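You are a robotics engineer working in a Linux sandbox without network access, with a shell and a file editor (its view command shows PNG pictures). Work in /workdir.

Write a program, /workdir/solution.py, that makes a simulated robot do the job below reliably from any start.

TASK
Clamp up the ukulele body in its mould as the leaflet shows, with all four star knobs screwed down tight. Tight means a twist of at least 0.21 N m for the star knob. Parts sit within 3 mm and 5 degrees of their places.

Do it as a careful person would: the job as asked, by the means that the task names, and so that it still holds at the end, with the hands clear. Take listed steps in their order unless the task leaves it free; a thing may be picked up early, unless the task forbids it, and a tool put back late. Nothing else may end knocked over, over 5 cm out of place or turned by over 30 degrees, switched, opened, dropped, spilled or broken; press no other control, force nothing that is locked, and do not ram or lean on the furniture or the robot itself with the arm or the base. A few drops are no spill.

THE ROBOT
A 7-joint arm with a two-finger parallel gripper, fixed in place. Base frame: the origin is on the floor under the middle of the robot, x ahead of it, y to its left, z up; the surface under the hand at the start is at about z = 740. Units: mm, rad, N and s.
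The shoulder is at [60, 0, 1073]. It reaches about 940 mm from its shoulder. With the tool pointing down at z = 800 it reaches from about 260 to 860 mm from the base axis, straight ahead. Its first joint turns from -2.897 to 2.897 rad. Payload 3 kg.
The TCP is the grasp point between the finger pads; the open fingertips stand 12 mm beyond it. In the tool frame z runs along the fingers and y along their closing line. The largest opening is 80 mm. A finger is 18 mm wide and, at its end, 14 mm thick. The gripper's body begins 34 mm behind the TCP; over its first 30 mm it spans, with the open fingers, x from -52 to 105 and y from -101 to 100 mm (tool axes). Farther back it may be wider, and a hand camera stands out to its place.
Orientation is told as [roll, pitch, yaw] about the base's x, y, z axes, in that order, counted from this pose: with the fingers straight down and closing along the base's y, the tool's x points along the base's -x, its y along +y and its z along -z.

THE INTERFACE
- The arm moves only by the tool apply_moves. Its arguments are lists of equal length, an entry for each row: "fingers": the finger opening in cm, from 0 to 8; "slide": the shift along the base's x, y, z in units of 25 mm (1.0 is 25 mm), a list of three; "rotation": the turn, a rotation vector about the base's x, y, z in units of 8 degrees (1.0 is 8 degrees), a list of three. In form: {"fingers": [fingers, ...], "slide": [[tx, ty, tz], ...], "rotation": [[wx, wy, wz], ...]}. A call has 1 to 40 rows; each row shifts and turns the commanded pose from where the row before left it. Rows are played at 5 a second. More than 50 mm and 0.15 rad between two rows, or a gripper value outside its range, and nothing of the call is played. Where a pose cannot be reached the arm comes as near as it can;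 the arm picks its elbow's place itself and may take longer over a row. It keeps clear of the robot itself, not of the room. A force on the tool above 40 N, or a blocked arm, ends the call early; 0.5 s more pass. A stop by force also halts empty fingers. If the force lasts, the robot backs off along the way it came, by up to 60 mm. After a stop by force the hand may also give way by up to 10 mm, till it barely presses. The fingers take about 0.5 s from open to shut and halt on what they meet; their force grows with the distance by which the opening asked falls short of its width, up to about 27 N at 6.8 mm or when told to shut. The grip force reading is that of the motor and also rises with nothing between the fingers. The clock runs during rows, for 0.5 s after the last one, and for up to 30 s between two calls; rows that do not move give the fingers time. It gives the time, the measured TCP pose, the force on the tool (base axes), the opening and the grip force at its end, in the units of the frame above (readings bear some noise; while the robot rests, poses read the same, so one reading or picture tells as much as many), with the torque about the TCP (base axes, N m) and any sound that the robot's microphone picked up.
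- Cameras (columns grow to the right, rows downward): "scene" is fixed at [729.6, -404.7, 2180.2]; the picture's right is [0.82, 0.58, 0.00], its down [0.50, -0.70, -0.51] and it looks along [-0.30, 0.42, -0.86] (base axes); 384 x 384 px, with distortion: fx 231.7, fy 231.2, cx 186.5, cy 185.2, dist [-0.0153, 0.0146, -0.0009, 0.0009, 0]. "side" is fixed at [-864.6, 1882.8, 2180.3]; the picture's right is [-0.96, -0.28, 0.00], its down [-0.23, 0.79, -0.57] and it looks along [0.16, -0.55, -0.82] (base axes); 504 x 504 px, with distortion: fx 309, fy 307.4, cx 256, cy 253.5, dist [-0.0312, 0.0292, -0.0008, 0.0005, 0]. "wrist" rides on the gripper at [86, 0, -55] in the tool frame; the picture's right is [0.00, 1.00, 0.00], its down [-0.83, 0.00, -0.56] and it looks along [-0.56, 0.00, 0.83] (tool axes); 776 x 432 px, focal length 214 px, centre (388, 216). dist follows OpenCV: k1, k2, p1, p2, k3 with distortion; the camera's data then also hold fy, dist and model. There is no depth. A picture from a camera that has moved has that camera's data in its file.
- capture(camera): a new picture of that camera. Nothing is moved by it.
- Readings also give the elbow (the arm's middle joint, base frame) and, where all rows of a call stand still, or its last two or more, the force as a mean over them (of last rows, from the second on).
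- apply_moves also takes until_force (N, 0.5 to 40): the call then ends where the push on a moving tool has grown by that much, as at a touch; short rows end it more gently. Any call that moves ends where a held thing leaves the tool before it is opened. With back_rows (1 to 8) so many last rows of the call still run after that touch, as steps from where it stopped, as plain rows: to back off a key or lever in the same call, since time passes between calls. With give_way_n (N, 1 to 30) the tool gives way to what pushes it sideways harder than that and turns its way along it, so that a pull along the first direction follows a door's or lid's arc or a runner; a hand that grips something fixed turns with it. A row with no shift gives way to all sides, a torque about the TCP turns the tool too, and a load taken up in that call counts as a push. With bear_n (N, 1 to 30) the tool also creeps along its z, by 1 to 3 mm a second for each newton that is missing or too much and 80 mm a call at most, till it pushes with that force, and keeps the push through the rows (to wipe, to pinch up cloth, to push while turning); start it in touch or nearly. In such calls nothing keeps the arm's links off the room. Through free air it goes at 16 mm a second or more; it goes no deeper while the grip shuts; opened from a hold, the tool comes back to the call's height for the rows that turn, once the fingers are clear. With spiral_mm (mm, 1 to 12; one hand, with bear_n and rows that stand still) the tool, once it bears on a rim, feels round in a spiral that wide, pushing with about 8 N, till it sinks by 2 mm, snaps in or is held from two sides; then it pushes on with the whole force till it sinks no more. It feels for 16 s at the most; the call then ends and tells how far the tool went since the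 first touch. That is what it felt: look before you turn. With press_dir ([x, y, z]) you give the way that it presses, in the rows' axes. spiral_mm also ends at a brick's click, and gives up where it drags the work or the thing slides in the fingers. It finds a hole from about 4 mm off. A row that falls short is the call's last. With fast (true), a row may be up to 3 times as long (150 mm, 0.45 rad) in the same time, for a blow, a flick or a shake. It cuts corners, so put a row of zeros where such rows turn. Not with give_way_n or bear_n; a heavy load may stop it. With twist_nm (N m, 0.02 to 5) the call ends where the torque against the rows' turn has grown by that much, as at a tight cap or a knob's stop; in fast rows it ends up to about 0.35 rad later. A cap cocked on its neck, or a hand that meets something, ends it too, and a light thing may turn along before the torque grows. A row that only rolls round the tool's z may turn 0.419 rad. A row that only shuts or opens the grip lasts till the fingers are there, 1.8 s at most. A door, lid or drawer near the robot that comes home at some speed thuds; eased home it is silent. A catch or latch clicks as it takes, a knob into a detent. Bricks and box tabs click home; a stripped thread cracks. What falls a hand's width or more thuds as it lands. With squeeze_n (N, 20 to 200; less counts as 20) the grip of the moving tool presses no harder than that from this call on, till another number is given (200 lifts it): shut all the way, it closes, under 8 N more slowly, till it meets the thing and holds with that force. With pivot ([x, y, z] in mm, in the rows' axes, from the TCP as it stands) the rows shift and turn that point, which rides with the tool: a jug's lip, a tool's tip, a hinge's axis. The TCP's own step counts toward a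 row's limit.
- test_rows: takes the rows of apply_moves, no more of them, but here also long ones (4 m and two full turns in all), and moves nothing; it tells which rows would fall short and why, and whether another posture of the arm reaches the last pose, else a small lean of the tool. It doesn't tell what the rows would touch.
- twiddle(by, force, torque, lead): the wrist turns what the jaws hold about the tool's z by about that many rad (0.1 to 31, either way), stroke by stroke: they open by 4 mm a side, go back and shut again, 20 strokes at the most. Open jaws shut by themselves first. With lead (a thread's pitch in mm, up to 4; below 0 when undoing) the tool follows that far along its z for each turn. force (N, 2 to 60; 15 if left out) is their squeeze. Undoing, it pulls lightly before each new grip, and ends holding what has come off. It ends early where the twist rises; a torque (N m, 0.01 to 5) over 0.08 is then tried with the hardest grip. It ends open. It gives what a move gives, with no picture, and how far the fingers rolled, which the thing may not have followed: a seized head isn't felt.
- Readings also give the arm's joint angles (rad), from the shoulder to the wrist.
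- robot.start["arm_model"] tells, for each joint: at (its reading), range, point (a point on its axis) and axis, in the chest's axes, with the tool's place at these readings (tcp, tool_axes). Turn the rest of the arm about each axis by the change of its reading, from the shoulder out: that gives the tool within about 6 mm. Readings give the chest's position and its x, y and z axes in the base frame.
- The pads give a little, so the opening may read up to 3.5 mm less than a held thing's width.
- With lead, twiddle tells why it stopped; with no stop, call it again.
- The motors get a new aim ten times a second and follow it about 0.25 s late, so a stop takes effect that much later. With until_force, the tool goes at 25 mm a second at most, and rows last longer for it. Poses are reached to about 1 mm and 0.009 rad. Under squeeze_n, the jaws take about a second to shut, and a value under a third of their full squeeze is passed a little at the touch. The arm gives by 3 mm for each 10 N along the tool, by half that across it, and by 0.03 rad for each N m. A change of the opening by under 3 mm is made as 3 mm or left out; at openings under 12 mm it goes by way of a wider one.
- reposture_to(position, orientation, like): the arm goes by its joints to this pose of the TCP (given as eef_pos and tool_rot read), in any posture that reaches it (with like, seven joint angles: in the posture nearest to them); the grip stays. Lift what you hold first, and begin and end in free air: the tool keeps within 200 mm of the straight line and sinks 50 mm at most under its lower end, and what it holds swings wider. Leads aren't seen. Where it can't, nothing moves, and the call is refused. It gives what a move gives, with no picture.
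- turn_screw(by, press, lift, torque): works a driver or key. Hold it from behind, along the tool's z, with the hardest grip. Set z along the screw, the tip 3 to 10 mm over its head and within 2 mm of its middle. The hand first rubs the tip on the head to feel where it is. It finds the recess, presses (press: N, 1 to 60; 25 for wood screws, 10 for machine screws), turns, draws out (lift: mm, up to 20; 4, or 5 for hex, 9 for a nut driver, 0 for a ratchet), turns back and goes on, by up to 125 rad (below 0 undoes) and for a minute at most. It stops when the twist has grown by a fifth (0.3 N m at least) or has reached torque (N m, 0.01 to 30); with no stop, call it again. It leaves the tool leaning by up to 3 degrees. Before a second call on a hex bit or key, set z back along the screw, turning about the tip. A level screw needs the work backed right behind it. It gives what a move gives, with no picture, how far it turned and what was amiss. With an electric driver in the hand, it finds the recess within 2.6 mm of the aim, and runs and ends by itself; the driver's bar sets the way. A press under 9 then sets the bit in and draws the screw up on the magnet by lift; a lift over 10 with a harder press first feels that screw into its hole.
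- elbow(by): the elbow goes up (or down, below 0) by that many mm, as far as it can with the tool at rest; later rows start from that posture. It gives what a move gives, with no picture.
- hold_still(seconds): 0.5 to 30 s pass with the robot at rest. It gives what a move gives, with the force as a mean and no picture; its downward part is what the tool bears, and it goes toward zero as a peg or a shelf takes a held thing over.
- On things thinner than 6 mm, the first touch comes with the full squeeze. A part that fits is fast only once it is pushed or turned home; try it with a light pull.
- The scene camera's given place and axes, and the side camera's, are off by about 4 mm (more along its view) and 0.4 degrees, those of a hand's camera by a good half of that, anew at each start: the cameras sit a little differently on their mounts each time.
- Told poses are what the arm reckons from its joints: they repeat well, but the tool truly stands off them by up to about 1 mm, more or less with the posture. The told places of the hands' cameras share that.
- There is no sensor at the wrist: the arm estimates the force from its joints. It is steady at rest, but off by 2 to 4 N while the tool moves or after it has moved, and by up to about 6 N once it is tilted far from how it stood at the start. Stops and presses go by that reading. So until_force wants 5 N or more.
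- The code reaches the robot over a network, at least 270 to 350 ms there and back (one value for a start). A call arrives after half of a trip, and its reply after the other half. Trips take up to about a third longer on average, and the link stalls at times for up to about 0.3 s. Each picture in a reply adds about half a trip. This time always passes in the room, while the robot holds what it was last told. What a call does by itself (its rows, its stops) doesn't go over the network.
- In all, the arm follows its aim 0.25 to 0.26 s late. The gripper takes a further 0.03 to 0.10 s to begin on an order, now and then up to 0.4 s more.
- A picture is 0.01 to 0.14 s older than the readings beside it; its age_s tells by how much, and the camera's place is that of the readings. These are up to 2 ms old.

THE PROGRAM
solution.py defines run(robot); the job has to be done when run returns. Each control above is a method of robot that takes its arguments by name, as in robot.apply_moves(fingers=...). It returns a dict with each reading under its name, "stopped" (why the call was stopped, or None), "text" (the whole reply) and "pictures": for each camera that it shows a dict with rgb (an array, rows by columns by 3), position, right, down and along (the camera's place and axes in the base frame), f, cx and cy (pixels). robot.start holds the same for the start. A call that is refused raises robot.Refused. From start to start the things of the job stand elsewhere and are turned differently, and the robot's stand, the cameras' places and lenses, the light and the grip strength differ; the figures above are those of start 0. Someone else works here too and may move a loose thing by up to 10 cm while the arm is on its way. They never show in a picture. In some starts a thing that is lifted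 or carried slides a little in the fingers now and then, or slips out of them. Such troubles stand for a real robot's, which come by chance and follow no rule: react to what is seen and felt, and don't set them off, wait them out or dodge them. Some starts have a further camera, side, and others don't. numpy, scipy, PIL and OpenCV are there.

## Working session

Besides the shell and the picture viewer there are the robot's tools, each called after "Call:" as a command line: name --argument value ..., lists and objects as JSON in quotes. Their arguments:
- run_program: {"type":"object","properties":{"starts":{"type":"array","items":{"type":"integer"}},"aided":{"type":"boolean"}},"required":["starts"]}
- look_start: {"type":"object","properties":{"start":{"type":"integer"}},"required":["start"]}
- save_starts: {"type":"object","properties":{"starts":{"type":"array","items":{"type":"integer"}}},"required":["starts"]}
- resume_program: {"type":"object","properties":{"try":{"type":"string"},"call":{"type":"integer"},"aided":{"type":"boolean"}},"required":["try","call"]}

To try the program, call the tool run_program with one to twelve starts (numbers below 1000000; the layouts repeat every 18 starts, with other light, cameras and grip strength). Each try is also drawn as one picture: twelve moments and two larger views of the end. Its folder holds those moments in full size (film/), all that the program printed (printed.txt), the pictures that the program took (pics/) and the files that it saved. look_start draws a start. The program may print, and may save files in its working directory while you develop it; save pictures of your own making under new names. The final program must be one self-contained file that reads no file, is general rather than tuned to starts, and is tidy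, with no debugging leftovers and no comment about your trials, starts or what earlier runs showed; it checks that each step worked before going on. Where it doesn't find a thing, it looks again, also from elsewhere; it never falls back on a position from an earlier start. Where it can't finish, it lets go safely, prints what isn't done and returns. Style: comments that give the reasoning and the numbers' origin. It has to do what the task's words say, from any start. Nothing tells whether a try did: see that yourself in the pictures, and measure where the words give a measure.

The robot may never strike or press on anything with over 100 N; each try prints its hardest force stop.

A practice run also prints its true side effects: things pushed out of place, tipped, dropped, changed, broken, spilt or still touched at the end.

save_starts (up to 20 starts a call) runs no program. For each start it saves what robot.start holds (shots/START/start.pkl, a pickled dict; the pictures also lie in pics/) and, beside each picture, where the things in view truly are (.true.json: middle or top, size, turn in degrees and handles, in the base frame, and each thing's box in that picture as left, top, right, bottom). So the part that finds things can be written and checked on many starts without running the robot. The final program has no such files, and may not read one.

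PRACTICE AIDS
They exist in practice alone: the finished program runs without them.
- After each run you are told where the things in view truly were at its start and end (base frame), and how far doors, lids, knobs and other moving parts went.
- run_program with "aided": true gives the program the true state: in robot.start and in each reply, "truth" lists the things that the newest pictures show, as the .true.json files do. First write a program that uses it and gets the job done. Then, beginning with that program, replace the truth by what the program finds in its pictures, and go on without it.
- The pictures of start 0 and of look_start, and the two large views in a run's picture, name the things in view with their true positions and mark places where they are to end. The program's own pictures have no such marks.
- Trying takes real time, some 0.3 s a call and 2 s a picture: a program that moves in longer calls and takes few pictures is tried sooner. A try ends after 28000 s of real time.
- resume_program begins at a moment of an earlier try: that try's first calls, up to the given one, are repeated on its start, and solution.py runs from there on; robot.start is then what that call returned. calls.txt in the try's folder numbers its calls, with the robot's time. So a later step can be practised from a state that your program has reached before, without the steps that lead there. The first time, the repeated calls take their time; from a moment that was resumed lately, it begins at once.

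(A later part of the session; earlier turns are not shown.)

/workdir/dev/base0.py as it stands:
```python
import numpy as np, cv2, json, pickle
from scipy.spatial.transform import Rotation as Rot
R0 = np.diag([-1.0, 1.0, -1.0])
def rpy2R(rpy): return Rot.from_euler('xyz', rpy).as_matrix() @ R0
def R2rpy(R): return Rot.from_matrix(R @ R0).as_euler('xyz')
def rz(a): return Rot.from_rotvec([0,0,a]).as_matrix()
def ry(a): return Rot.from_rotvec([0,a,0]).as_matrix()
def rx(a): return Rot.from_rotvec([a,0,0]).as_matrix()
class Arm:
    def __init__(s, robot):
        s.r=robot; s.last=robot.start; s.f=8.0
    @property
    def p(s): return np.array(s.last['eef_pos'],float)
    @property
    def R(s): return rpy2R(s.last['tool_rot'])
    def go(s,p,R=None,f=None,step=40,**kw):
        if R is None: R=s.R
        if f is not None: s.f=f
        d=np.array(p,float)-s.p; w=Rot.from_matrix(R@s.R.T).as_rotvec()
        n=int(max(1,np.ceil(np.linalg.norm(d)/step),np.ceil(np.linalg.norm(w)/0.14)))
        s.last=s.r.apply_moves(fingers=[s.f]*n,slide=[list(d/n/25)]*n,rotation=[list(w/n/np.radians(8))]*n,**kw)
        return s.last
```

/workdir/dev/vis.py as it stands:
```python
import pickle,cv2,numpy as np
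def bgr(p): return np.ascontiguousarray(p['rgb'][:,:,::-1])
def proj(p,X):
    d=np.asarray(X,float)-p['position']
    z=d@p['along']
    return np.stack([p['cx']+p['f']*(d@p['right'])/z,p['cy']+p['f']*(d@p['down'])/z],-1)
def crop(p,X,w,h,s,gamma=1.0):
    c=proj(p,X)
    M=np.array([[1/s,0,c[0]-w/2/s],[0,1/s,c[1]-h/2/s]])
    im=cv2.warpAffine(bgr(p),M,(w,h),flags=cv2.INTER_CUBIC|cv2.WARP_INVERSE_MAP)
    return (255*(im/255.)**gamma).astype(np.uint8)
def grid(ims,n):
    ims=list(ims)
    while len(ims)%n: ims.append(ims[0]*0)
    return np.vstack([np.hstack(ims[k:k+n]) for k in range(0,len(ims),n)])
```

Call:
run_program --starts '[0]'

```text
start 0: the program ran to its end; ended at 77 s after 61 calls; force stops 0; side effects: none; picture: runs/005_start0/film.png
truly, at the start (base frame, mm): bent side middle [427.0, -322.0, 778.0], turned 180.0 degrees; bent side middle [427.0, -208.0, 778.0], turned 180.0 degrees; neck block middle [712.0, -249.0, 751.0], turned -167.0 degrees; tail block middle [705.0, -140.0, 747.0], turned -85.0 degrees; waist spreader middle [692.0, -382.0, 749.0], turned -101.0 degrees; medium brace middle [575.0, -408.0, 766.0], turned -90.0 degrees; short brace middle [575.0, -325.0, 766.0], turned 0.0 degrees; long brace middle [395.0, -408.0, 766.0], turned -90.0 degrees; soundboard middle [460.0, 288.0, 768.0], turned 0.0 degrees; clamp bar middle [585.0, 20.0, 787.0], turned 0.0 degrees; clamp bar middle [637.0, 20.0, 787.0], turned 0.0 degrees; thick washer middle [510.0, 402.0, 764.0], turned -90.0 degrees; thick washer middle [580.0, 402.0, 764.0], turned -90.0 degrees; body mould middle [428.0, 20.0, 800.0], turned -90.0 degrees; mould workboard middle [475.0, 20.0, 759.0], turned -90.0 degrees
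truly, at the end (base frame, mm): bent side middle [427.0, -322.0, 778.0], turned 180.0 degrees; bent side middle [427.0, -208.0, 778.0], turned 180.0 degrees; neck block middle [712.0, -249.0, 751.0], turned -167.0 degrees; tail block middle [705.0, -140.0, 747.0], turned -85.0 degrees; waist spreader middle [692.0, -382.0, 749.0], turned -101.0 degrees; medium brace middle [575.0, -408.0, 766.0], turned -90.0 degrees; short brace middle [575.0, -325.0, 766.0], turned 0.0 degrees; long brace middle [395.0, -408.0, 766.0], turned -90.0 degrees; soundboard middle [460.0, 288.0, 768.0], turned 0.0 degrees; clamp bar middle [585.0, 20.0, 787.0], turned 0.0 degrees; clamp bar middle [637.0, 20.0, 787.0], turned 0.0 degrees
007] [-0.6, 0.4, 0.0] [0.175, -0.278, -0.185, 2.73, -0.063, 0.682, 0.037] 80.1 None
(0, 0, 20) (0, 0, 0) 37.8 [449.7, 0.7, 968.6] [0.012, -0.002, 0.007] [-0.1, 1.5, -0.7] [0.171, -0.326, -0.18, 2.709, -0.066, 0.754, 0.042] 80.1 None
(0, 0, -20) (0, 0, 0) 39.5 [449.9, 1.2, 948.6] [0.012, -0.002, 0.007] [-0.6, 0.3, 2.0] [0.173, -0.278, -0.183, 2.728, -0.061, 0.688, 0.037] 80.1 None
(0, 0, 20) (0, 0, 0) 41.3 [449.8, 1.4, 968.5] [0.012, -0.002, 0.007] [-2.3, 0.8, -1.1] [0.169, -0.326, -0.176, 2.709, -0.066, 0.752, 0.042] 80.1 None
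(0, 0, -20) (0, 0, 0) 43.1 [449.5, 1.4, 948.5] [0.012, -0.002, 0.007] [-1.6, -0.1, 0.5] [0.171, -0.279, -0.18, 2.728, -0.059, 0.688, 0.035] 80.1 None
(0, 0, 0) (0, 0, 0) 48.7 [450.8, 289.8, 899.7] [0.002, 0.002, 0.001] [-1.5, 1.8, 0.1] [0.454, 0.106, 0.18, 2.442, -0.03, 0.595, 0.656] 80.1 None
(0, 0, 0) (0, 0, 0) 50.9 [450.8, 289.8, 899.7] [0.002, 0.002, 0.001] [-1.5, 1.8, 0.1] [0.454, 0.106, 0.18, 2.442, -0.03, 0.595, 0.656] 39.9 None
(0, 0, 0) (0, 0, 0) 53.2 [450.8, 289.8, 899.7] [0.002, 0.002, 0.001] [-1.6, 1.8, 0.1] [0.454, 0.106, 0.18, 2.442, -0.03, 0.595, 0.656] 19.9 None
(0, 0, 0) (0, 0, 0) 55.4 [450.8, 289.8, 899.7] [0.002, 0.002, 0.001] [-1.5, 1.8, 0.1] [0.454, 0.106, 0.18, 2.442, -0.03, 0.595, 0.656] 10.1 None
(0, 0, 0) (0, 0, 0) 57.5 [450.8, 289.8, 899.7] [0.002, 0.002, 0.001] [-1.5, 1.8, 0.2] [0.454, 0.106, 0.18, 2.442, -0.03, 0.595, 0.656] 0.0 None
t: 67.2
eef_pos: [430.1, -248.9, 1749.9]
tool_rot: [3.13, -1.141, -3.134]
force: [3.2, -2.3, -0.9]
torque: [-0.04, -0.28, -0.01]
opening: 80.1
gripper_force: 0.0
joint angles: [0.761, -0.756, -0.689, 1.644, -0.047, 0.073, -0.449]
elbow: [-26.9, -155.0, 1347.0]
joints allow a turn about the tool's z of: [3.316, -3.84]
chest position: [0.0, 0.0, 1072.9]
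chest axes: [[1.0, 0.0, -0.0001], [0.0, 1.0, 0.0], [0.0001, 0.0, 1.0]]
(0, 0, 0) [ 0.7272 -0.0038  0.3333] 69.6 [430.4, -249.8, 1750.2] [2.138, -0.679, -1.958] [3.2, -1.4, -0.8] [0.667, -0.7, -0.635, 1.63, 0.316, 0.082, 0.072] 80.1 None
(0, 0, 0) [ 0.7267 -0.0048  0.3345] 72.1 [431.2, -249.3, 1750.3] [2.002, 0.032, -1.562] [1.8, -3.2, 0.5] [0.545, -0.637, -0.578, 1.595, 0.654, 0.129, 0.627] 80.1 None
(0, 0, 0) [ 0.7268 -0.0043  0.3342] 74.6 [430.2, -250.1, 1750.1] [2.175, 0.738, -1.145] [3.4, -2.7, -0.1] [0.417, -0.588, -0.529, 1.567, 0.892, 0.182, 1.274] 80.1 None
(0, 0, 0) [ 0.7259 -0.0065  0.3362] 77.2 [431.3, -249.8, 1749.6] [-3.011, 1.136, 0.136] [2.1, -2.5, 0.3] [0.258, -0.534, -0.469, 1.539, 1.087, 0.255, 1.972] 80.1 None
```

```bash
cd /workdir; cat runs/005_start0/printed.txt | cut -c1-200
```

```text
(0, 0, 0) (0, 0, 0) 2.9 [449.8, -0.4, 949.5] [0.0, 0.0, 0.0] [-0.9, 0.0, 0.2] [0.173, -0.279, -0.185, 2.724, -0.08, 0.695, 0.059] 80.1 None
(0, 0, 0) (0, 0, 0) 3.9 [449.8, -0.5, 949.5] [0.0, 0.0, 0.0] [-0.9, 0.0, 0.2] [0.173, -0.279, -0.185, 2.724, -0.08, 0.695, 0.059] 80.1 None
(0.3, 0, 0) (0, 0, 0) 4.9 [450.8, 0.1, 949.4] [0.0, 0.0, -0.002] [-1.9, -0.9, 0.7] [0.175, -0.278, -0.183, 2.723, -0.079, 0.695, 0.059] 80.1 None
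(0.3, 0, 0) (0, 0, 0) 5.9 [450.7, 0.1, 949.4] [0.0, 0.0, 0.0] [-1.9, -0.9, 0.6] [0.175, -0.278, -0.183, 2.723, -0.079, 0.693, 0.059] 80.1 None
(0.3, 0, 0) (0, 0, 0) 6.9 [450.7, 0.1, 949.4] [0.0, 0.0, 0.0] [-1.9, -0.9, 0.7] [0.175, -0.278, -0.183, 2.723, -0.079, 0.693, 0.059] 80.1 None
(0.3, 0, 0) (0, 0, 0) 7.9 [450.7, 0.1, 949.5] [0.0, 0.0, 0.0] [-1.9, -0.9, 0.6] [0.175, -0.278, -0.183, 2.723, -0.079, 0.693, 0.059] 80.1 None
(0.3, 0, 0) (0, 0, 0) 8.9 [451.3, -0.2, 949.5] [0.0, 0.0, 0.0] [-2.9, 0.3, -0.5] [0.175, -0.274, -0.183, 2.719, -0.079, 0.695, 0.059] 80.1 None
(-0.3, 0, 0) (0, 0, 0) 9.9 [451.3, -0.2, 949.5] [0.0, 0.0, 0.0] [-2.6, 0.2, -0.5] [0.175, -0.276, -0.183, 2.719, -0.079, 0.695, 0.059] 80.1 None
(-0.3, 0, 0) (0, 0, 0) 10.9 [451.3, -0.2, 949.5] [0.0, 0.0, 0.0] [-2.7, 0.2, -0.5] [0.175, -0.276, -0.183, 2.719, -0.079, 0.695, 0.059] 80.1 None
(-0.3, 0, 0) (0, 0, 0) 11.9 [451.3, -0.2, 949.5] [0.0, 0.0, 0.0] [-2.6, 0.2, -0.5] [0.175, -0.276, -0.183, 2.719, -0.079, 0.695, 0.059] 80.1 None
(-0.3, 0, 0) (0, 0, 0) 12.9 [449.9, 0.1, 949.5] [0.0, 0.0, -0.002] [-0.7, -0.1, 2.2] [0.175, -0.279, -0.183, 2.724, -0.08, 0.695, 0.059] 80.1 None
(-0.3, 0, 0) (0, 0, 0) 13.9 [450.0, 0.2, 949.6] [0.0, 0.0, 0.0] [-0.5, 0.0, 2.0] [0.175, -0.279, -0.183, 2.724, -0.08, 0.695, 0.059] 80.1 None
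(0, 0.3, 0) (0, 0, 0) 14.9 [450.0, 0.2, 949.6] [0.0, 0.0, 0.0] [-0.5, 0.0, 1.9] [0.175, -0.279, -0.183, 2.724, -0.08, 0.695, 0.059] 80.1 None
(0, 0.3, 0) (0, 0, 0) 15.9 [450.0, 0.2, 949.6] [0.0, 0.0, 0.0] [-0.5, 0.0, 1.9] [0.175, -0.279, -0.183, 2.724, -0.08, 0.695, 0.059] 80.1 None
(0, 0.3, 0) (0, 0, 0) 16.9 [450.0, 0.2, 949.6] [0.0, 0.0, 0.0] [-0.6, -0.1, 1.9] [0.175, -0.279, -0.183, 2.724, -0.08, 0.695, 0.059] 80.1 None
(0, 0.3, 0) (0, 0, 0) 17.9 [450.3, 1.5, 949.5] [-0.002, 0.0, -0.002] [-1.3, -0.9, 1.8] [0.176, -0.279, -0.182, 2.723, -0.079, 0.695, 0.063] 80.1 None
(0, 0, -0.3) (0, 0, 0) 18.9 [450.3, 1.4, 949.5] [0.0, 0.0, 0.0] [-1.1, -0.9, 1.8] [0.176, -0.279, -0.182, 2.723, -0.079, 0.695, 0.063] 80.1 None
(0, 0, -0.3) (0, 0, 0) 19.8 [450.3, 1.4, 949.5] [0.0, 0.0, 0.0] [-1.1, -0.9, 1.8] [0.176, -0.279, -0.182, 2.723, -0.079, 0.695, 0.063] 80.1 None
(0, 0, -0.3) (0, 0, 0) 20.8 [450.5, 1.5, 948.5] [0.0, 0.0, 0.0] [-0.7, -1.0, 2.9] [0.176, -0.276, -0.182, 2.724, -0.079, 0.691, 0.063] 80.1 None
(0, 0, -0.3) (0, 0, 0) 21.8 [450.4, 1.5, 948.6] [0.0, 0.0, 0.0] [-0.7, -0.9, 3.0] [0.176, -0.276, -0.182, 2.724, -0.079, 0.691, 0.063] 80.1 None
(0, 0, 0) (0, 0, 0.003) 22.8 [450.4, 1.5, 948.6] [0.0, 0.0, 0.0] [-0.7, -0.9, 2.9] [0.176, -0.276, -0.182, 2.724, -0.079, 0.691, 0.063] 80.1 None
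(0, 0, 0) (0, 0, 0.003) 23.8 [450.4, 1.5, 948.6] [0.0, 0.0, 0.009] [-0.9, 0.5, 2.2] [0.176, -0.276, -0.183, 2.724, -0.079, 0.691, 0.054] 80.1 None
(0, 0, 0) (0, 0, 0.003) 24.8 [450.4, 1.5, 948.6] [0.0, 0.0, 0.009] [-1.0, 0.5, 2.2] [0.176, -0.276, -0.183, 2.724, -0.079, 0.691, 0.054] 80.1 None
(0, 0, 0) (0, 0, 0.003) 25.8 [450.4, 1.5, 948.6] [0.0, 0.0, 0.009] [-1.0, 0.5, 2.2] [0.176, -0.276, -0.183, 2.724, -0.079, 0.691, 0.054] 80.1 None
(0, 0, 0) (0.003, 0, 0) 26.8 [450.4, 1.5, 948.6] [0.0, 0.0, 0.009] [-1.0, 0.5, 2.2] [0.176, -0.276, -0.183, 2.724, -0.079, 0.691, 0.054] 80.1 None
(0, 0, 0) (0.003, 0, 0) 27.8 [450.4, 1.5, 948.6] [0.0, 0.0, 0.009] [-1.0, 0.4, 2.2] [0.176, -0.276, -0.183, 2.724, -0.079, 0.691, 0.054] 80.1 None
(0, 0, 0) (0.003, 0, 0) 28.8 [450.4, 1.4, 948.6] [0.01, -0.002, 0.009] [-1.3, 1.6, 0.5] [0.18, -0.278, -0.19, 2.726, -0.065, 0.688, 0.038] 80.1 None
(0, 0, 0) (0.003, 0, 0) 29.8 [450.4, 1.4, 948.6] [0.01, -0.002, 0.007] [-1.2, 1.6, 0.5] [0.18, -0.278, -0.19, 2.726, -0.065, 0.688, 0.038] 80.1 None
(20, 0, 0) (0, 0, 0) 30.8 [470.1, 1.3, 947.8] [0.012, 0.0, 0.009] [-2.4, -0.4, 0.3] [0.188, -0.215, -0.195, 2.665, -0.045, 0.688, 0.024] 80.1 None
(-20, 0, 0) (0, 0, 0) 31.8 [449.6, 0.8, 948.1] [0.01, -0.003, 0.007] [0.5, 0.5, 1.0] [0.178, -0.279, -0.188, 2.73, -0.065, 0.684, 0.038] 80.1 None
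(20, 0, 0) (0, 0, 0) 32.8 [470.2, 1.6, 948.4] [0.012, 0.0, 0.009] [-1.0, 0.4, -0.1] [0.187, -0.215, -0.192, 2.663, -0.045, 0.689, 0.026] 80.1 None
(-20, 0, 0) (0, 0, 0) 33.9 [450.3, 1.3, 948.4] [0.01, -0.003, 0.007] [0.3, -0.6, 1.8] [0.176, -0.278, -0.187, 2.728, -0.063, 0.686, 0.038] 80.1 None
(20, 0, 0) (0, 0, 0) 34.9 [470.0, 1.5, 947.6] [0.012, 0.0, 0.009] [-2.7, -0.3, 1.1] [0.185, -0.213, -0.19, 2.665, -0.045, 0.688, 0.024] 80.1 None
(-20, 0, 0) (0, 0, 0) 35.9 [449.7, 0.9, 947.7] [0.01, -0.003, 0.007] [-0.6, 0.4, 0.0] [0.175, -0.278, -0.185, 2.73, -0.063, 0.682, 0.037] 80.1 None
(0, 0, 20) (0, 0, 0) 37.8 [449.7, 0.7, 968.6] [0.012, -0.002, 0.007] [-0.1, 1.5, -0.7] [0.171, -0.326, -0.18, 2.709, -0.066, 0.754, 0.042] 80.1 None
(0, 0, -20) (0, 0, 0) 39.5 [449.9, 1.2, 948.6] [0.012, -0.002, 0.007] [-0.6, 0.3, 2.0] [0.173, -0.278, -0.183, 2.728, -0.061, 0.688, 0.037] 80.1 None
(0, 0, 20) (0, 0, 0) 41.3 [449.8, 1.4, 968.5] [0.012, -0.002, 0.007] [-2.3, 0.8, -1.1] [0.169, -0.326, -0.176, 2.709, -0.066, 0.752, 0.042] 80.1 None
(0, 0, -20) (0, 0, 0) 43.1 [449.5, 1.4, 948.5] [0.012, -0.002, 0.007] [-1.6, -0.1, 0.5] [0.171, -0.279, -0.18, 2.728, -0.059, 0.688, 0.035] 80.1 None
(0, 0, 0) (0, 0, 0) 48.7 [450.8, 289.8, 899.7] [0.002, 0.002, 0.001] [-1.5, 1.8, 0.1] [0.454, 0.106, 0.18, 2.442, -0.03, 0.595, 0.656] 80.1 None
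(0, 0, 0) (0, 0, 0) 50.9 [450.8, 289.8, 899.7] [0.002, 0.002, 0.001] [-1.5, 1.8, 0.1] [0.454, 0.106, 0.18, 2.442, -0.03, 0.595, 0.656] 39.9 None
(0, 0, 0) (0, 0, 0) 53.2 [450.8, 289.8, 899.7] [0.002, 0.002, 0.001] [-1.6, 1.8, 0.1] [0.454, 0.106, 0.18, 2.442, -0.03, 0.595, 0.656] 19.9 None
(0, 0, 0) (0, 0, 0) 55.4 [450.8, 289.8, 899.7] [0.002, 0.002, 0.001] [-1.5, 1.8, 0.1] [0.454, 0.106, 0.18, 2.442, -0.03, 0.595, 0.656] 10.1 None
(0, 0, 0) (0, 0, 0) 57.5 [450.8, 289.8, 899.7] [0.002, 0.002, 0.001] [-1.5, 1.8, 0.2] [0.454, 0.106, 0.18, 2.442, -0.03, 0.595, 0.656] 0.0 None
t: 67.2
eef_pos: [430.1, -248.9, 1749.9]
tool_rot: [3.13, -1.141, -3.134]
force: [3.2, -2.3, -0.9]
torque: [-0.04, -0.28, -0.01]
opening: 80.1
gripper_force: 0.0
joint angles: [0.761, -0.756, -0.689, 1.644, -0.047, 0.073, -0.449]
elbow: [-26.9, -155.0, 1347.0]
joints allow a turn about the tool's z of: [3.316, -3.84]
chest position: [0.0, 0.0, 1072.9]
chest axes: [[1.0, 0.0, -0.0001], [0.0, 1.0, 0.0], [0.0001, 0.0, 1.0]]
(0, 0, 0) [ 0.7272 -0.0038  0.3333] 69.6 [430.4, -249.8, 1750.2] [2.138, -0.679, -1.958] [3.2, -1.4, -0.8] [0.667, -0.7, -0.635, 1.63, 0.316, 0.082, 0.072] 80.1 None
(0, 0, 0) [ 0.7267 -0.0048  0.3345] 72.1 [431.2, -249.3, 1750.3] [2.002, 0.032, -1.562] [1.8, -3.2, 0.5] [0.545, -0.637, -0.578, 1.595, 0.654, 0.129, 0.627] 80.1 None
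(0, 0, 0) [ 0.7268 -0.0043  0.3342] 74.6 [430.2, -250.1, 1750.1] [2.175, 0.738, -1.145] [3.4, -2.7, -0.1] [0.417, -0.588, -0.529, 1.567, 0.892, 0.182, 1.274] 80.1 None
(0, 0, 0) [ 0.7259 -0.0065  0.3362] 77.2 [431.3, -249.8, 1749.6] [-3.011, 1.136, 0.136] [2.1, -2.5, 0.3] [0.258, -0.534, -0.469, 1.539, 1.087, 0.255, 1.972] 80.1 None
```

```bash
cd /workdir; ls runs/005_start0/pics/*.png; python3 -c "
import sys,glob,json; sys.path.insert(0,'dev')
from vis import *
fs=sorted(glob.glob('runs/005_start0/pics/*wrist.png'))[1:]
ims=[cv2.resize(cv2.imread(f)[255:405,263:513],None,fx=3,fy=3,interpolation=cv2.INTER_CUBIC) for f in fs]
ims=[(255*(i/255.)**.6).astype(np.uint8) for i in ims]
out=[]
for f in sorted(glob.glob('runs/005_start0/pics/*scene.png'))[1:]:
    p=json.load(open(f[:-3]+'json')); p={k:np.array(v) for k,v in p.items()}; p['rgb']=cv2.imread(f)[:,:,::-1]
    out.append(crop(p,[400,-250,1730],375,450,2.5,.7))
cv2.imwrite('v/a.png',np.vstack([grid([ims[0],ims[2]],2),np.hstack(out)]))
"
```

```text
runs/005_start0/pics/000_scene.png
runs/005_start0/pics/000_side.png
runs/005_start0/pics/000_wrist.png
runs/005_start0/pics/050_wrist.png
runs/005_start0/pics/052_wrist.png
runs/005_start0/pics/054_wrist.png
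runs/005_start0/pics/057_wrist.png
runs/005_start0/pics/059_wrist.png
runs/005_start0/pics/065_scene.png
runs/005_start0/pics/067_scene.png
runs/005_start0/pics/069_scene.png
runs/005_start0/pics/071_scene.png
```

View /workdir/v/a.png

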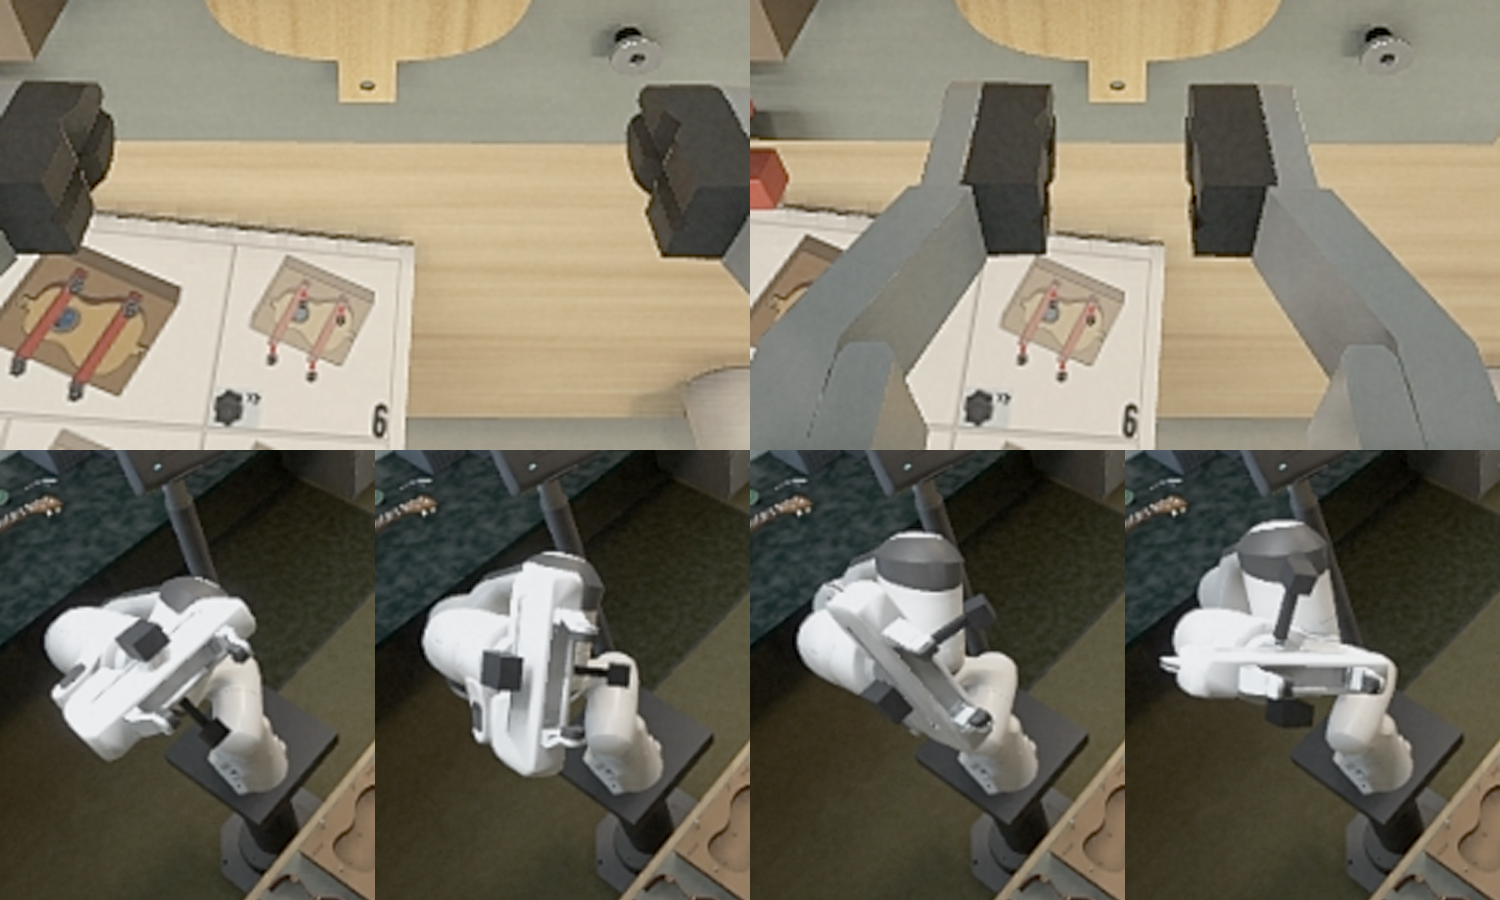

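```bash
cd /workdir; cat dev/base0.py > solution.py; cat >> solution.py <<'EOF'
def run(robot):
    np.set_printoptions(precision=3,suppress=True)
    a=Arm(robot)
    P=np.array([400,-640,900.])
    a.go([400,-400,1000],rz(-0.8)@R0)
    def probe(yaw,deg,roll=0,z0=830):
        R=rz(yaw)@ry(np.radians(deg))@rx(np.radians(roll))@R0
        a.go(P,R,f=3); a.go([P[0],P[1],z0],R)
        r=a.go([P[0],P[1],738],R,step=4,until_force=6)
        print(deg,roll,r['eef_pos'],np.degrees(Rot.from_matrix(a.R@R.T).as_rotvec()),r['force'],r['torque'],r['stopped'] and r['stopped'][:50])
        a.go(P,R)
    for d in (0,-15,-25,-35,-45,-60): probe(-1.4,d)
    a.go(P,rz(-1.4)@R0)
    for d in (15,25,35): probe(-1.4,0,d)
    a.go(P,rz(0.1)@R0);a.go(P,rz(1.7)@R0)
    for d in (20,35,45,55,65,75): probe(1.7,d)
EOF
```

```text
(no output)
```

Call:
run_program --starts '[0]'

```text
start 0: the program ran to its end; ended at 138 s after 64 calls; force stops 0; side effects: none; picture: runs/006_start0/film.png
truly, at the start (base frame, mm): bent side middle [427.0, -322.0, 778.0], turned 180.0 degrees; bent side middle [427.0, -208.0, 778.0], turned 180.0 degrees; neck block middle [712.0, -249.0, 751.0], turned -167.0 degrees; tail block middle [705.0, -140.0, 747.0], turned -85.0 degrees; waist spreader middle [692.0, -382.0, 749.0], turned -101.0 degrees; medium brace middle [575.0, -408.0, 766.0], turned -90.0 degrees; short brace middle [575.0, -325.0, 766.0], turned 0.0 degrees; long brace middle [395.0, -408.0, 766.0], turned -90.0 degrees; soundboard middle [460.0, 288.0, 768.0], turned 0.0 degrees; clamp bar middle [585.0, 20.0, 787.0], turned 0.0 degrees; clamp bar middle [637.0, 20.0, 787.0], turned 0.0 degrees; thick washer middle [510.0, 402.0, 764.0], turned -90.0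 degrees; thick washer middle [580.0, 402.0, 764.0], turned -90.0 degrees; body mould middle [428.0, 20.0, 800.0], turned -90.0 degrees; mould workboard middle [475.0, 20.0, 759.0], turned -90.0 degrees
truly, at the end (base frame, mm): bent side middle [427.0, -322.0, 778.0], turned -180.0 degrees; bent side middle [427.0, -208.0, 778.0], turned -180.0 degrees; neck block middle [712.0, -249.0, 751.0], turned -167.0 degrees; tail block middle [705.0, -140.0, 747.0], turned -85.0 degrees; waist spreader middle [692.0, -382.0, 749.0], turned -101.0 degrees; medium brace middle [575.0, -408.0, 766.0], turned -90.0 degrees; short brace middle [575.0, -325.0, 766.0], turned 0.0 degrees; long brace middle [384.0, -459.0, 758.0], turned -151.0 degrees; soundboard middle [460.0, 288.0, 768.0], turned 0.0 degrees; clamp bar middle [585.0, 20.0, 787.0], turned 0.0 degrees; clamp bar middle [637.0, 20.0, 787.0], turned 0.0 degrees; teal t-shirt middle [658.0, -631.0, 772.0], its own corners (two of the hem, then the upper outer ends) [[579.0, -635.0, 741.0], [651.0, -627.0, 741.0], [707.0, -729.0, 741.0], [603.0, -554.0, 741.0]], the middle of its top edge [742.0, -653.0, 745.0], 20% lying open
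0 0 [399.5, -640.3, 752.1] [-0.113 -0.019 -0.057] [-1.2, 0.9, 3.9] [-0.14, -0.21, 0.11] stopped in row 22: the force on the tool changed b
-15 0 [399.9, -640.3, 754.1] [0.102 0.018 0.   ] [0.1, 0.5, 1.2] [-0.11, -0.02, -0.08] stopped in row 22: the force on the tool changed b
-25 0 [400.7, -639.6, 754.8] [0.057 0.115 0.066] [-1.6, 2.4, 2.6] [-0.1, -0.33, 0.12] stopped in row 22: the force on the tool changed b
-35 0 [400.3, -640.2, 755.2] [-0.008 -0.001  0.115] [-0.3, -0.7, 1.9] [0.11, 0.02, -0.01] stopped in row 21: the force on the tool changed b
-45 0 [400.3, -639.8, 772.8] [ 0.206 -0.047  0.195] [-0.3, 1.0, -0.1] [-0.08, -0.04, -0.06] stopped in row 16: the force on the tool changed b
-60 0 [408.2, -641.5, 835.8] [-0.736 -1.121  0.541] [0.7, -1.1, -0.7] [-0.05, -0.21, -0.3] stopped in row 6: the arm was blocked (forearm on 
0 15 [399.2, -639.8, 759.4] [0.095 0.121 0.115] [-1.6, 0.7, 3.4] [-0.01, -0.1, -0.08] stopped in row 19: the force on the tool changed b
0 25 [399.5, -640.1, 763.3] [-0.062  0.358  0.   ] [0.7, 0.2, 1.8] [0.0, 0.08, -0.03] stopped in row 20: the force on the tool changed b
0 35 [398.8, -641.2, 767.0] [ 0.313 -0.128 -0.058] [1.5, -0.7, 2.1] [0.13, 0.32, -0.09] stopped in row 18: the force on the tool changed b
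20 0 [400.5, -639.3, 754.5] [-0.181  0.085  0.133] [-1.2, -0.8, 1.3] [0.13, -0.1, 0.07] stopped in row 21: the force on the tool changed b
35 0 [398.6, -638.8, 755.0] [ 0.226 -0.018  0.147] [-0.9, -1.1, 2.2] [0.09, -0.13, 0.08] stopped in row 21: the force on the tool changed b
45 0 [400.1, -640.5, 755.0] [ 0.353  0.127 -0.367] [-0.9, -0.8, 2.9] [0.3, -0.22, -0.02] stopped in row 21: the force on the tool changed b
55 0 [401.4, -640.1, 756.4] [0.101 0.08  0.021] [-0.1, 0.1, 0.4] [0.04, -0.06, -0.27] stopped in row 20: the force on the tool changed b
65 0 [397.6, -642.6, 797.7] [-0.54   0.338 -0.197] [-0.6, 0.4, 1.7] [0.24, -0.07, -0.25] stopped in row 11: the arm was blocked (forearm on
75 0 [401.2, -642.2, 848.0] [-0.462  0.391  0.002] [-0.8, -2.2, -0.2] [0.05, -0.27, -0.1] stopped in row 3: the arm was blocked (forearm on
```

Call:
save_starts --starts '[18,19,20,21,22,23,24,25,26,27,28,29,30,31,32,33,34,35]'

```text
shots/18: start.pkl, pics/000_scene.true.json, pics/000_wrist.true.json, pics/000_side.true.json
shots/19: start.pkl, pics/000_scene.true.json, pics/000_wrist.true.json, pics/000_side.true.json
shots/20: start.pkl, pics/000_scene.true.json, pics/000_wrist.true.json, pics/000_side.true.json
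shots/21: start.pkl, pics/000_scene.true.json, pics/000_wrist.true.json, pics/000_side.true.json
shots/22: start.pkl, pics/000_scene.true.json, pics/000_wrist.true.json, pics/000_side.true.json
shots/23: start.pkl, pics/000_scene.true.json, pics/000_wrist.true.json, pics/000_side.true.json
shots/24: start.pkl, pics/000_scene.true.json, pics/000_wrist.true.json, pics/000_side.true.json
shots/25: start.pkl, pics/000_scene.true.json, pics/000_wrist.true.json, pics/000_side.true.json
shots/26: start.pkl, pics/000_scene.true.json, pics/000_wrist.true.json, pics/000_side.true.json
shots/27: start.pkl, pics/000_scene.true.json, pics/000_wrist.true.json, pics/000_side.true.json
shots/28: start.pkl, pics/000_scene.true.json, pics/000_wrist.true.json, pics/000_side.true.json
shots/29: start.pkl, pics/000_scene.true.json, pics/000_wrist.true.json, pics/000_side.true.json
shots/30: start.pkl, pics/000_scene.true.json, pics/000_wrist.true.json, pics/000_side.true.json
shots/31: start.pkl, pics/000_scene.true.json, pics/000_wrist.true.json, pics/000_side.true.json
shots/32: start.pkl, pics/000_scene.true.json, pics/000_wrist.true.json, pics/000_side.true.json
shots/33: start.pkl, pics/000_scene.true.json, pics/000_wrist.true.json, pics/000_side.true.json
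shots/34: start.pkl, pics/000_scene.true.json, pics/000_wrist.true.json, pics/000_side.true.json
shots/35: start.pkl, pics/000_scene.true.json, pics/000_wrist.true.json, pics/000_side.true.json
```

```bash
cd /workdir; cat > dev/truth0.py <<'EOF'
import json,glob,numpy as np,pickle
def things(i):
    seen={}
    for f in glob.glob(f'/workdir/shots/{i}/pics/*.true.json'):
        for t in json.load(open(f))['things']:
            seen[(t['name'],tuple(t['centre']))]=t
    return list(seen.values())
def frame(i):
    T=things(i); sb=[t for t in T if t['name']=='soundboard'][0]
    a=np.radians(sb['yaw']); c,s=np.cos(a),np.sin(a); R=np.array([[c,-s],[s,c]])
    return np.array(sb['centre'][:2])-R@[32,268],a,R
if __name__=='__main__':
  for j in range(18):
    o,a,R=frame(j); o2,_,_=frame(j+18)
    print(j,o.round(),round(np.degrees(a)),'same' if np.allclose(o,o2) else o2.round())
    for i in (j,j+18):
        print('    ',' | '.join(f"{t['name'].split()[0][:4] if 'knob' not in t['name'] else 'K'} {'%d,%d,%d'%(*(R.T@(np.array(t['centre'][:2])-o)),t['centre'][2])} y{(t['yaw']-np.degrees(a)+180)%360-180:.0f} t{t['tilt']}" for t in sorted(things(i),key=lambda t:(t['name'].replace('star','z'),t['centre'])) if t['name'] in('neck block','tail block','waist spreader','star knob','mould leaflet')))
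EOF
python3 dev/truth0.py; python3 -c "
import cv2,numpy as np
ims=[cv2.imread(f'shots/{i}/pics/000_wrist.png') for i in (13,31,9,27,17,14)]
cv2.imwrite(f'v/a.png',np.vstack([np.hstack(ims[k:k+2]) for k in (0,2,4)]))
"
```

```text
0 [428.  20.] 0 same
     neck 284,-269,751 y-167 t90 | tail 277,-160,747 y-85 t90 | wais 264,-402,749 y-101 t90
     neck 284,-269,751 y-167 t90 | tail 277,-160,747 y-85 t90 | wais 264,-402,749 y-101 t90 | K -71,474,752 y-86 t43 | K 31,481,753 y167 t90
1 [324. 352.] 45 same
     neck 220,-186,778 y176 t0 | tail 264,-330,747 y-109 t90 | wais 183,-280,765 y-13 t0 | K -87,482,753 y11 t90 | K 53,472,752 y84 t18 | K 153,450,762 y-62 t0 | K 217,446,762 y13 t0
     neck 220,-186,778 y176 t0 | tail 264,-330,747 y-109 t90 | wais 183,-280,765 y-13 t0 | K -87,482,753 y11 t90 | K 53,472,752 y84 t18 | K 153,450,762 y-62 t0 | K 217,446,762 y13 t0
2 [430. 317.] 45 same
     neck 181,-228,778 y-146 t0 | tail 266,-298,765 y101 t0 | wais 261,-378,749 y-14 t90 | K -40,474,749 y-4 t0 | K -99,386,762 y113 t0 | K -5,422,762 y15 t0 | K 135,424,762 y-177 t0
     neck 181,-228,778 y-146 t0 | tail 266,-298,765 y101 t0 | wais 261,-378,749 y-14 t90
3 [428.  70.] 0 same
     neck 191,-242,778 y18 t0 | tail 279,-251,747 y43 t90 | wais 228,-348,765 y-34 t0 | K -151,305,752 y76 t54
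     neck 191,-242,778 y18 t0 | tail 279,-251,747 y43 t90 | wais 228,-348,765 y-34 t0 | K -151,305,752 y76 t54
4 [578.  20.] 0 same
     neck 261,-278,765 y-161 t0 | tail 253,-349,765 y160 t0 | wais 198,-315,765 y11 t0 | K -72,430,762 y-84 t0 | K 251,422,752 y-128 t54
     neck 261,-278,765 y-161 t0 | tail 253,-349,765 y160 t0 | wais 198,-315,765 y11 t0 | K -72,430,762 y-84 t0
5 [359. 317.] 45 same
     neck 222,-185,778 y97 t0 | tail 268,-367,747 y81 t90 | wais 259,-292,760 y114 t10 | K -91,482,753 y-2 t90 | K -23,432,762 y-90 t0
     neck 222,-185,778 y97 t0 | tail 268,-367,747 y81 t90 | wais 259,-292,760 y114 t10 | K -134,478,749 y126 t0 | K -91,482,753 y-2 t90 | K -23,432,762 y-90 t0 | K 95,437,762 y24 t0
6 [430. 388.] 45 same
     neck 227,-177,778 y10 t0 | tail 246,-313,765 y175 t0 | wais 203,-282,765 y-16 t0 | K -73,478,749 y156 t0
     neck 227,-177,778 y10 t0 | tail 246,-313,765 y175 t0 | wais 203,-282,765 y-16 t0 | K -73,478,749 y155 t0 | K -14,475,749 y8 t0
7 [324. 352.] 45 same
     neck 271,-293,751 y-161 t90 | tail 279,-341,747 y-170 t90 | wais 192,-345,765 y0 t0 | K -77,441,762 y-55 t0 | K -23,432,762 y-90 t0 | K 28,453,762 y-107 t0 | K 171,436,762 y-25 t0
     moul 346,-15,873 y-90 t0 | neck 271,-293,751 y-161 t90 | tail 279,-341,747 y-170 t90 | wais 192,-345,765 y0 t0 | K 171,436,762 y-25 t0
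8 [428.  70.] 0 same
     neck 192,-225,778 y-72 t0 | tail 227,-160,778 y-61 t0 | wais 265,-420,760 y120 t10 | K -52,508,749 y-120 t180 | K 223,401,762 y105 t0
     neck 192,-225,778 y-72 t0 | tail 227,-160,778 y-61 t0 | wais 265,-420,760 y120 t10 | K -52,508,749 y-120 t180
9 [395. 352.] 45 same
     neck 258,-253,765 y119 t0 | tail 198,-225,778 y-109 t0 | wais 268,-344,749 y-136 t90 | K -139,498,749 y-154 t180 | K -70,479,749 y167 t0 | K -9,432,762 y166 t0 | K 198,456,762 y59 t0
     neck 258,-253,765 y119 t0 | tail 198,-225,778 y-109 t0 | wais 268,-344,749 y-136 t90 | K -139,498,749 y-154 t180
10 [324. 352.] 45 same
     neck 205,-379,778 y49 t0 | tail 273,-207,759 y65 t90 | wais 261,-261,749 y142 t90 | K -98,402,762 y100 t0 | K -4,428,762 y164 t0 | K 56,472,752 y-2 t55 | K 143,451,762 y164 t0
     neck 205,-379,778 y49 t0 | tail 273,-207,759 y65 t90 | wais 261,-261,749 y142 t90 | K -98,402,762 y100 t0
11 [395. 352.] 45 same
     neck 287,-228,764 y99 t90 | tail 215,-371,778 y-53 t0 | wais 225,-166,765 y-165 t0 | K -134,415,762 y3 t0 | K -88,424,762 y-14 t0 | K 30,488,753 y-2 t90 | K 70,524,749 y172 t0
     neck 287,-228,764 y99 t90 | tail 215,-371,778 y-53 t0 | wais 225,-166,765 y-165 t0 | K -134,415,762 y3 t0
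12 [428. -30.] 0 same
     neck 162,-264,778 y-102 t0 | tail 252,-398,765 y-90 t0 | wais 230,-310,765 y27 t0 | K -80,441,762 y-100 t0 | K 31,422,762 y-88 t0
     neck 162,-264,778 y-102 t0 | tail 252,-398,765 y-90 t0 | wais 230,-310,765 y27 t0 | K -137,478,749 y-75 t0
13 [628.  20.] 0 same
     neck 157,-246,778 y-68 t0 | tail 222,-148,778 y120 t0 | wais 266,-320,749 y-99 t90 | K -154,458,755 y-112 t90 | K -139,481,749 y-85 t0
     neck 157,-246,778 y-68 t0 | tail 222,-148,778 y120 t0 | wais 266,-319,749 y-99 t90 | K -139,482,749 y-85 t0
14 [528.  70.] 0 same
     neck 152,-185,778 y-67 t0 | tail 272,-312,747 y174 t90 | wais 192,-345,765 y0 t0 | K -118,476,749 y-141 t0
     neck 152,-185,778 y-67 t0 | tail 272,-312,747 y174 t90 | wais 192,-345,765 y0 t0 | K -118,476,749 y-141 t0
15 [395. 352.] 45 same
     neck 261,-268,765 y-158 t0 | tail 227,-190,778 y53 t0 | wais 217,-360,765 y149 t0 | K -132,428,762 y-109 t0
     neck 261,-268,765 y-158 t0 | tail 227,-190,778 y53 t0 | wais 217,-360,765 y149 t0 | K 57,450,762 y-47 t0 | K 187,473,752 y54 t57
16 [478.  70.] 0 same
     neck 159,-203,778 y67 t0 | tail 254,-395,765 y101 t0 | wais 229,-192,765 y155 t0 | K -131,389,762 y61 t0
     neck 159,-203,778 y67 t0 | tail 254,-395,765 y101 t0 | wais 229,-192,765 y155 t0 | K -131,389,762 y61 t0
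17 [478. 120.] 0 same
     neck 263,-381,765 y-102 t0 | tail 263,-274,765 y143 t0 | wais 180,-205,765 y-177 t0 | K -5,471,753 y-12 t90
     neck 263,-381,765 y-102 t0 | tail 263,-274,765 y143 t0 | wais 180,-205,765 y-177 t0 | K -5,471,753 y-12 t90
```

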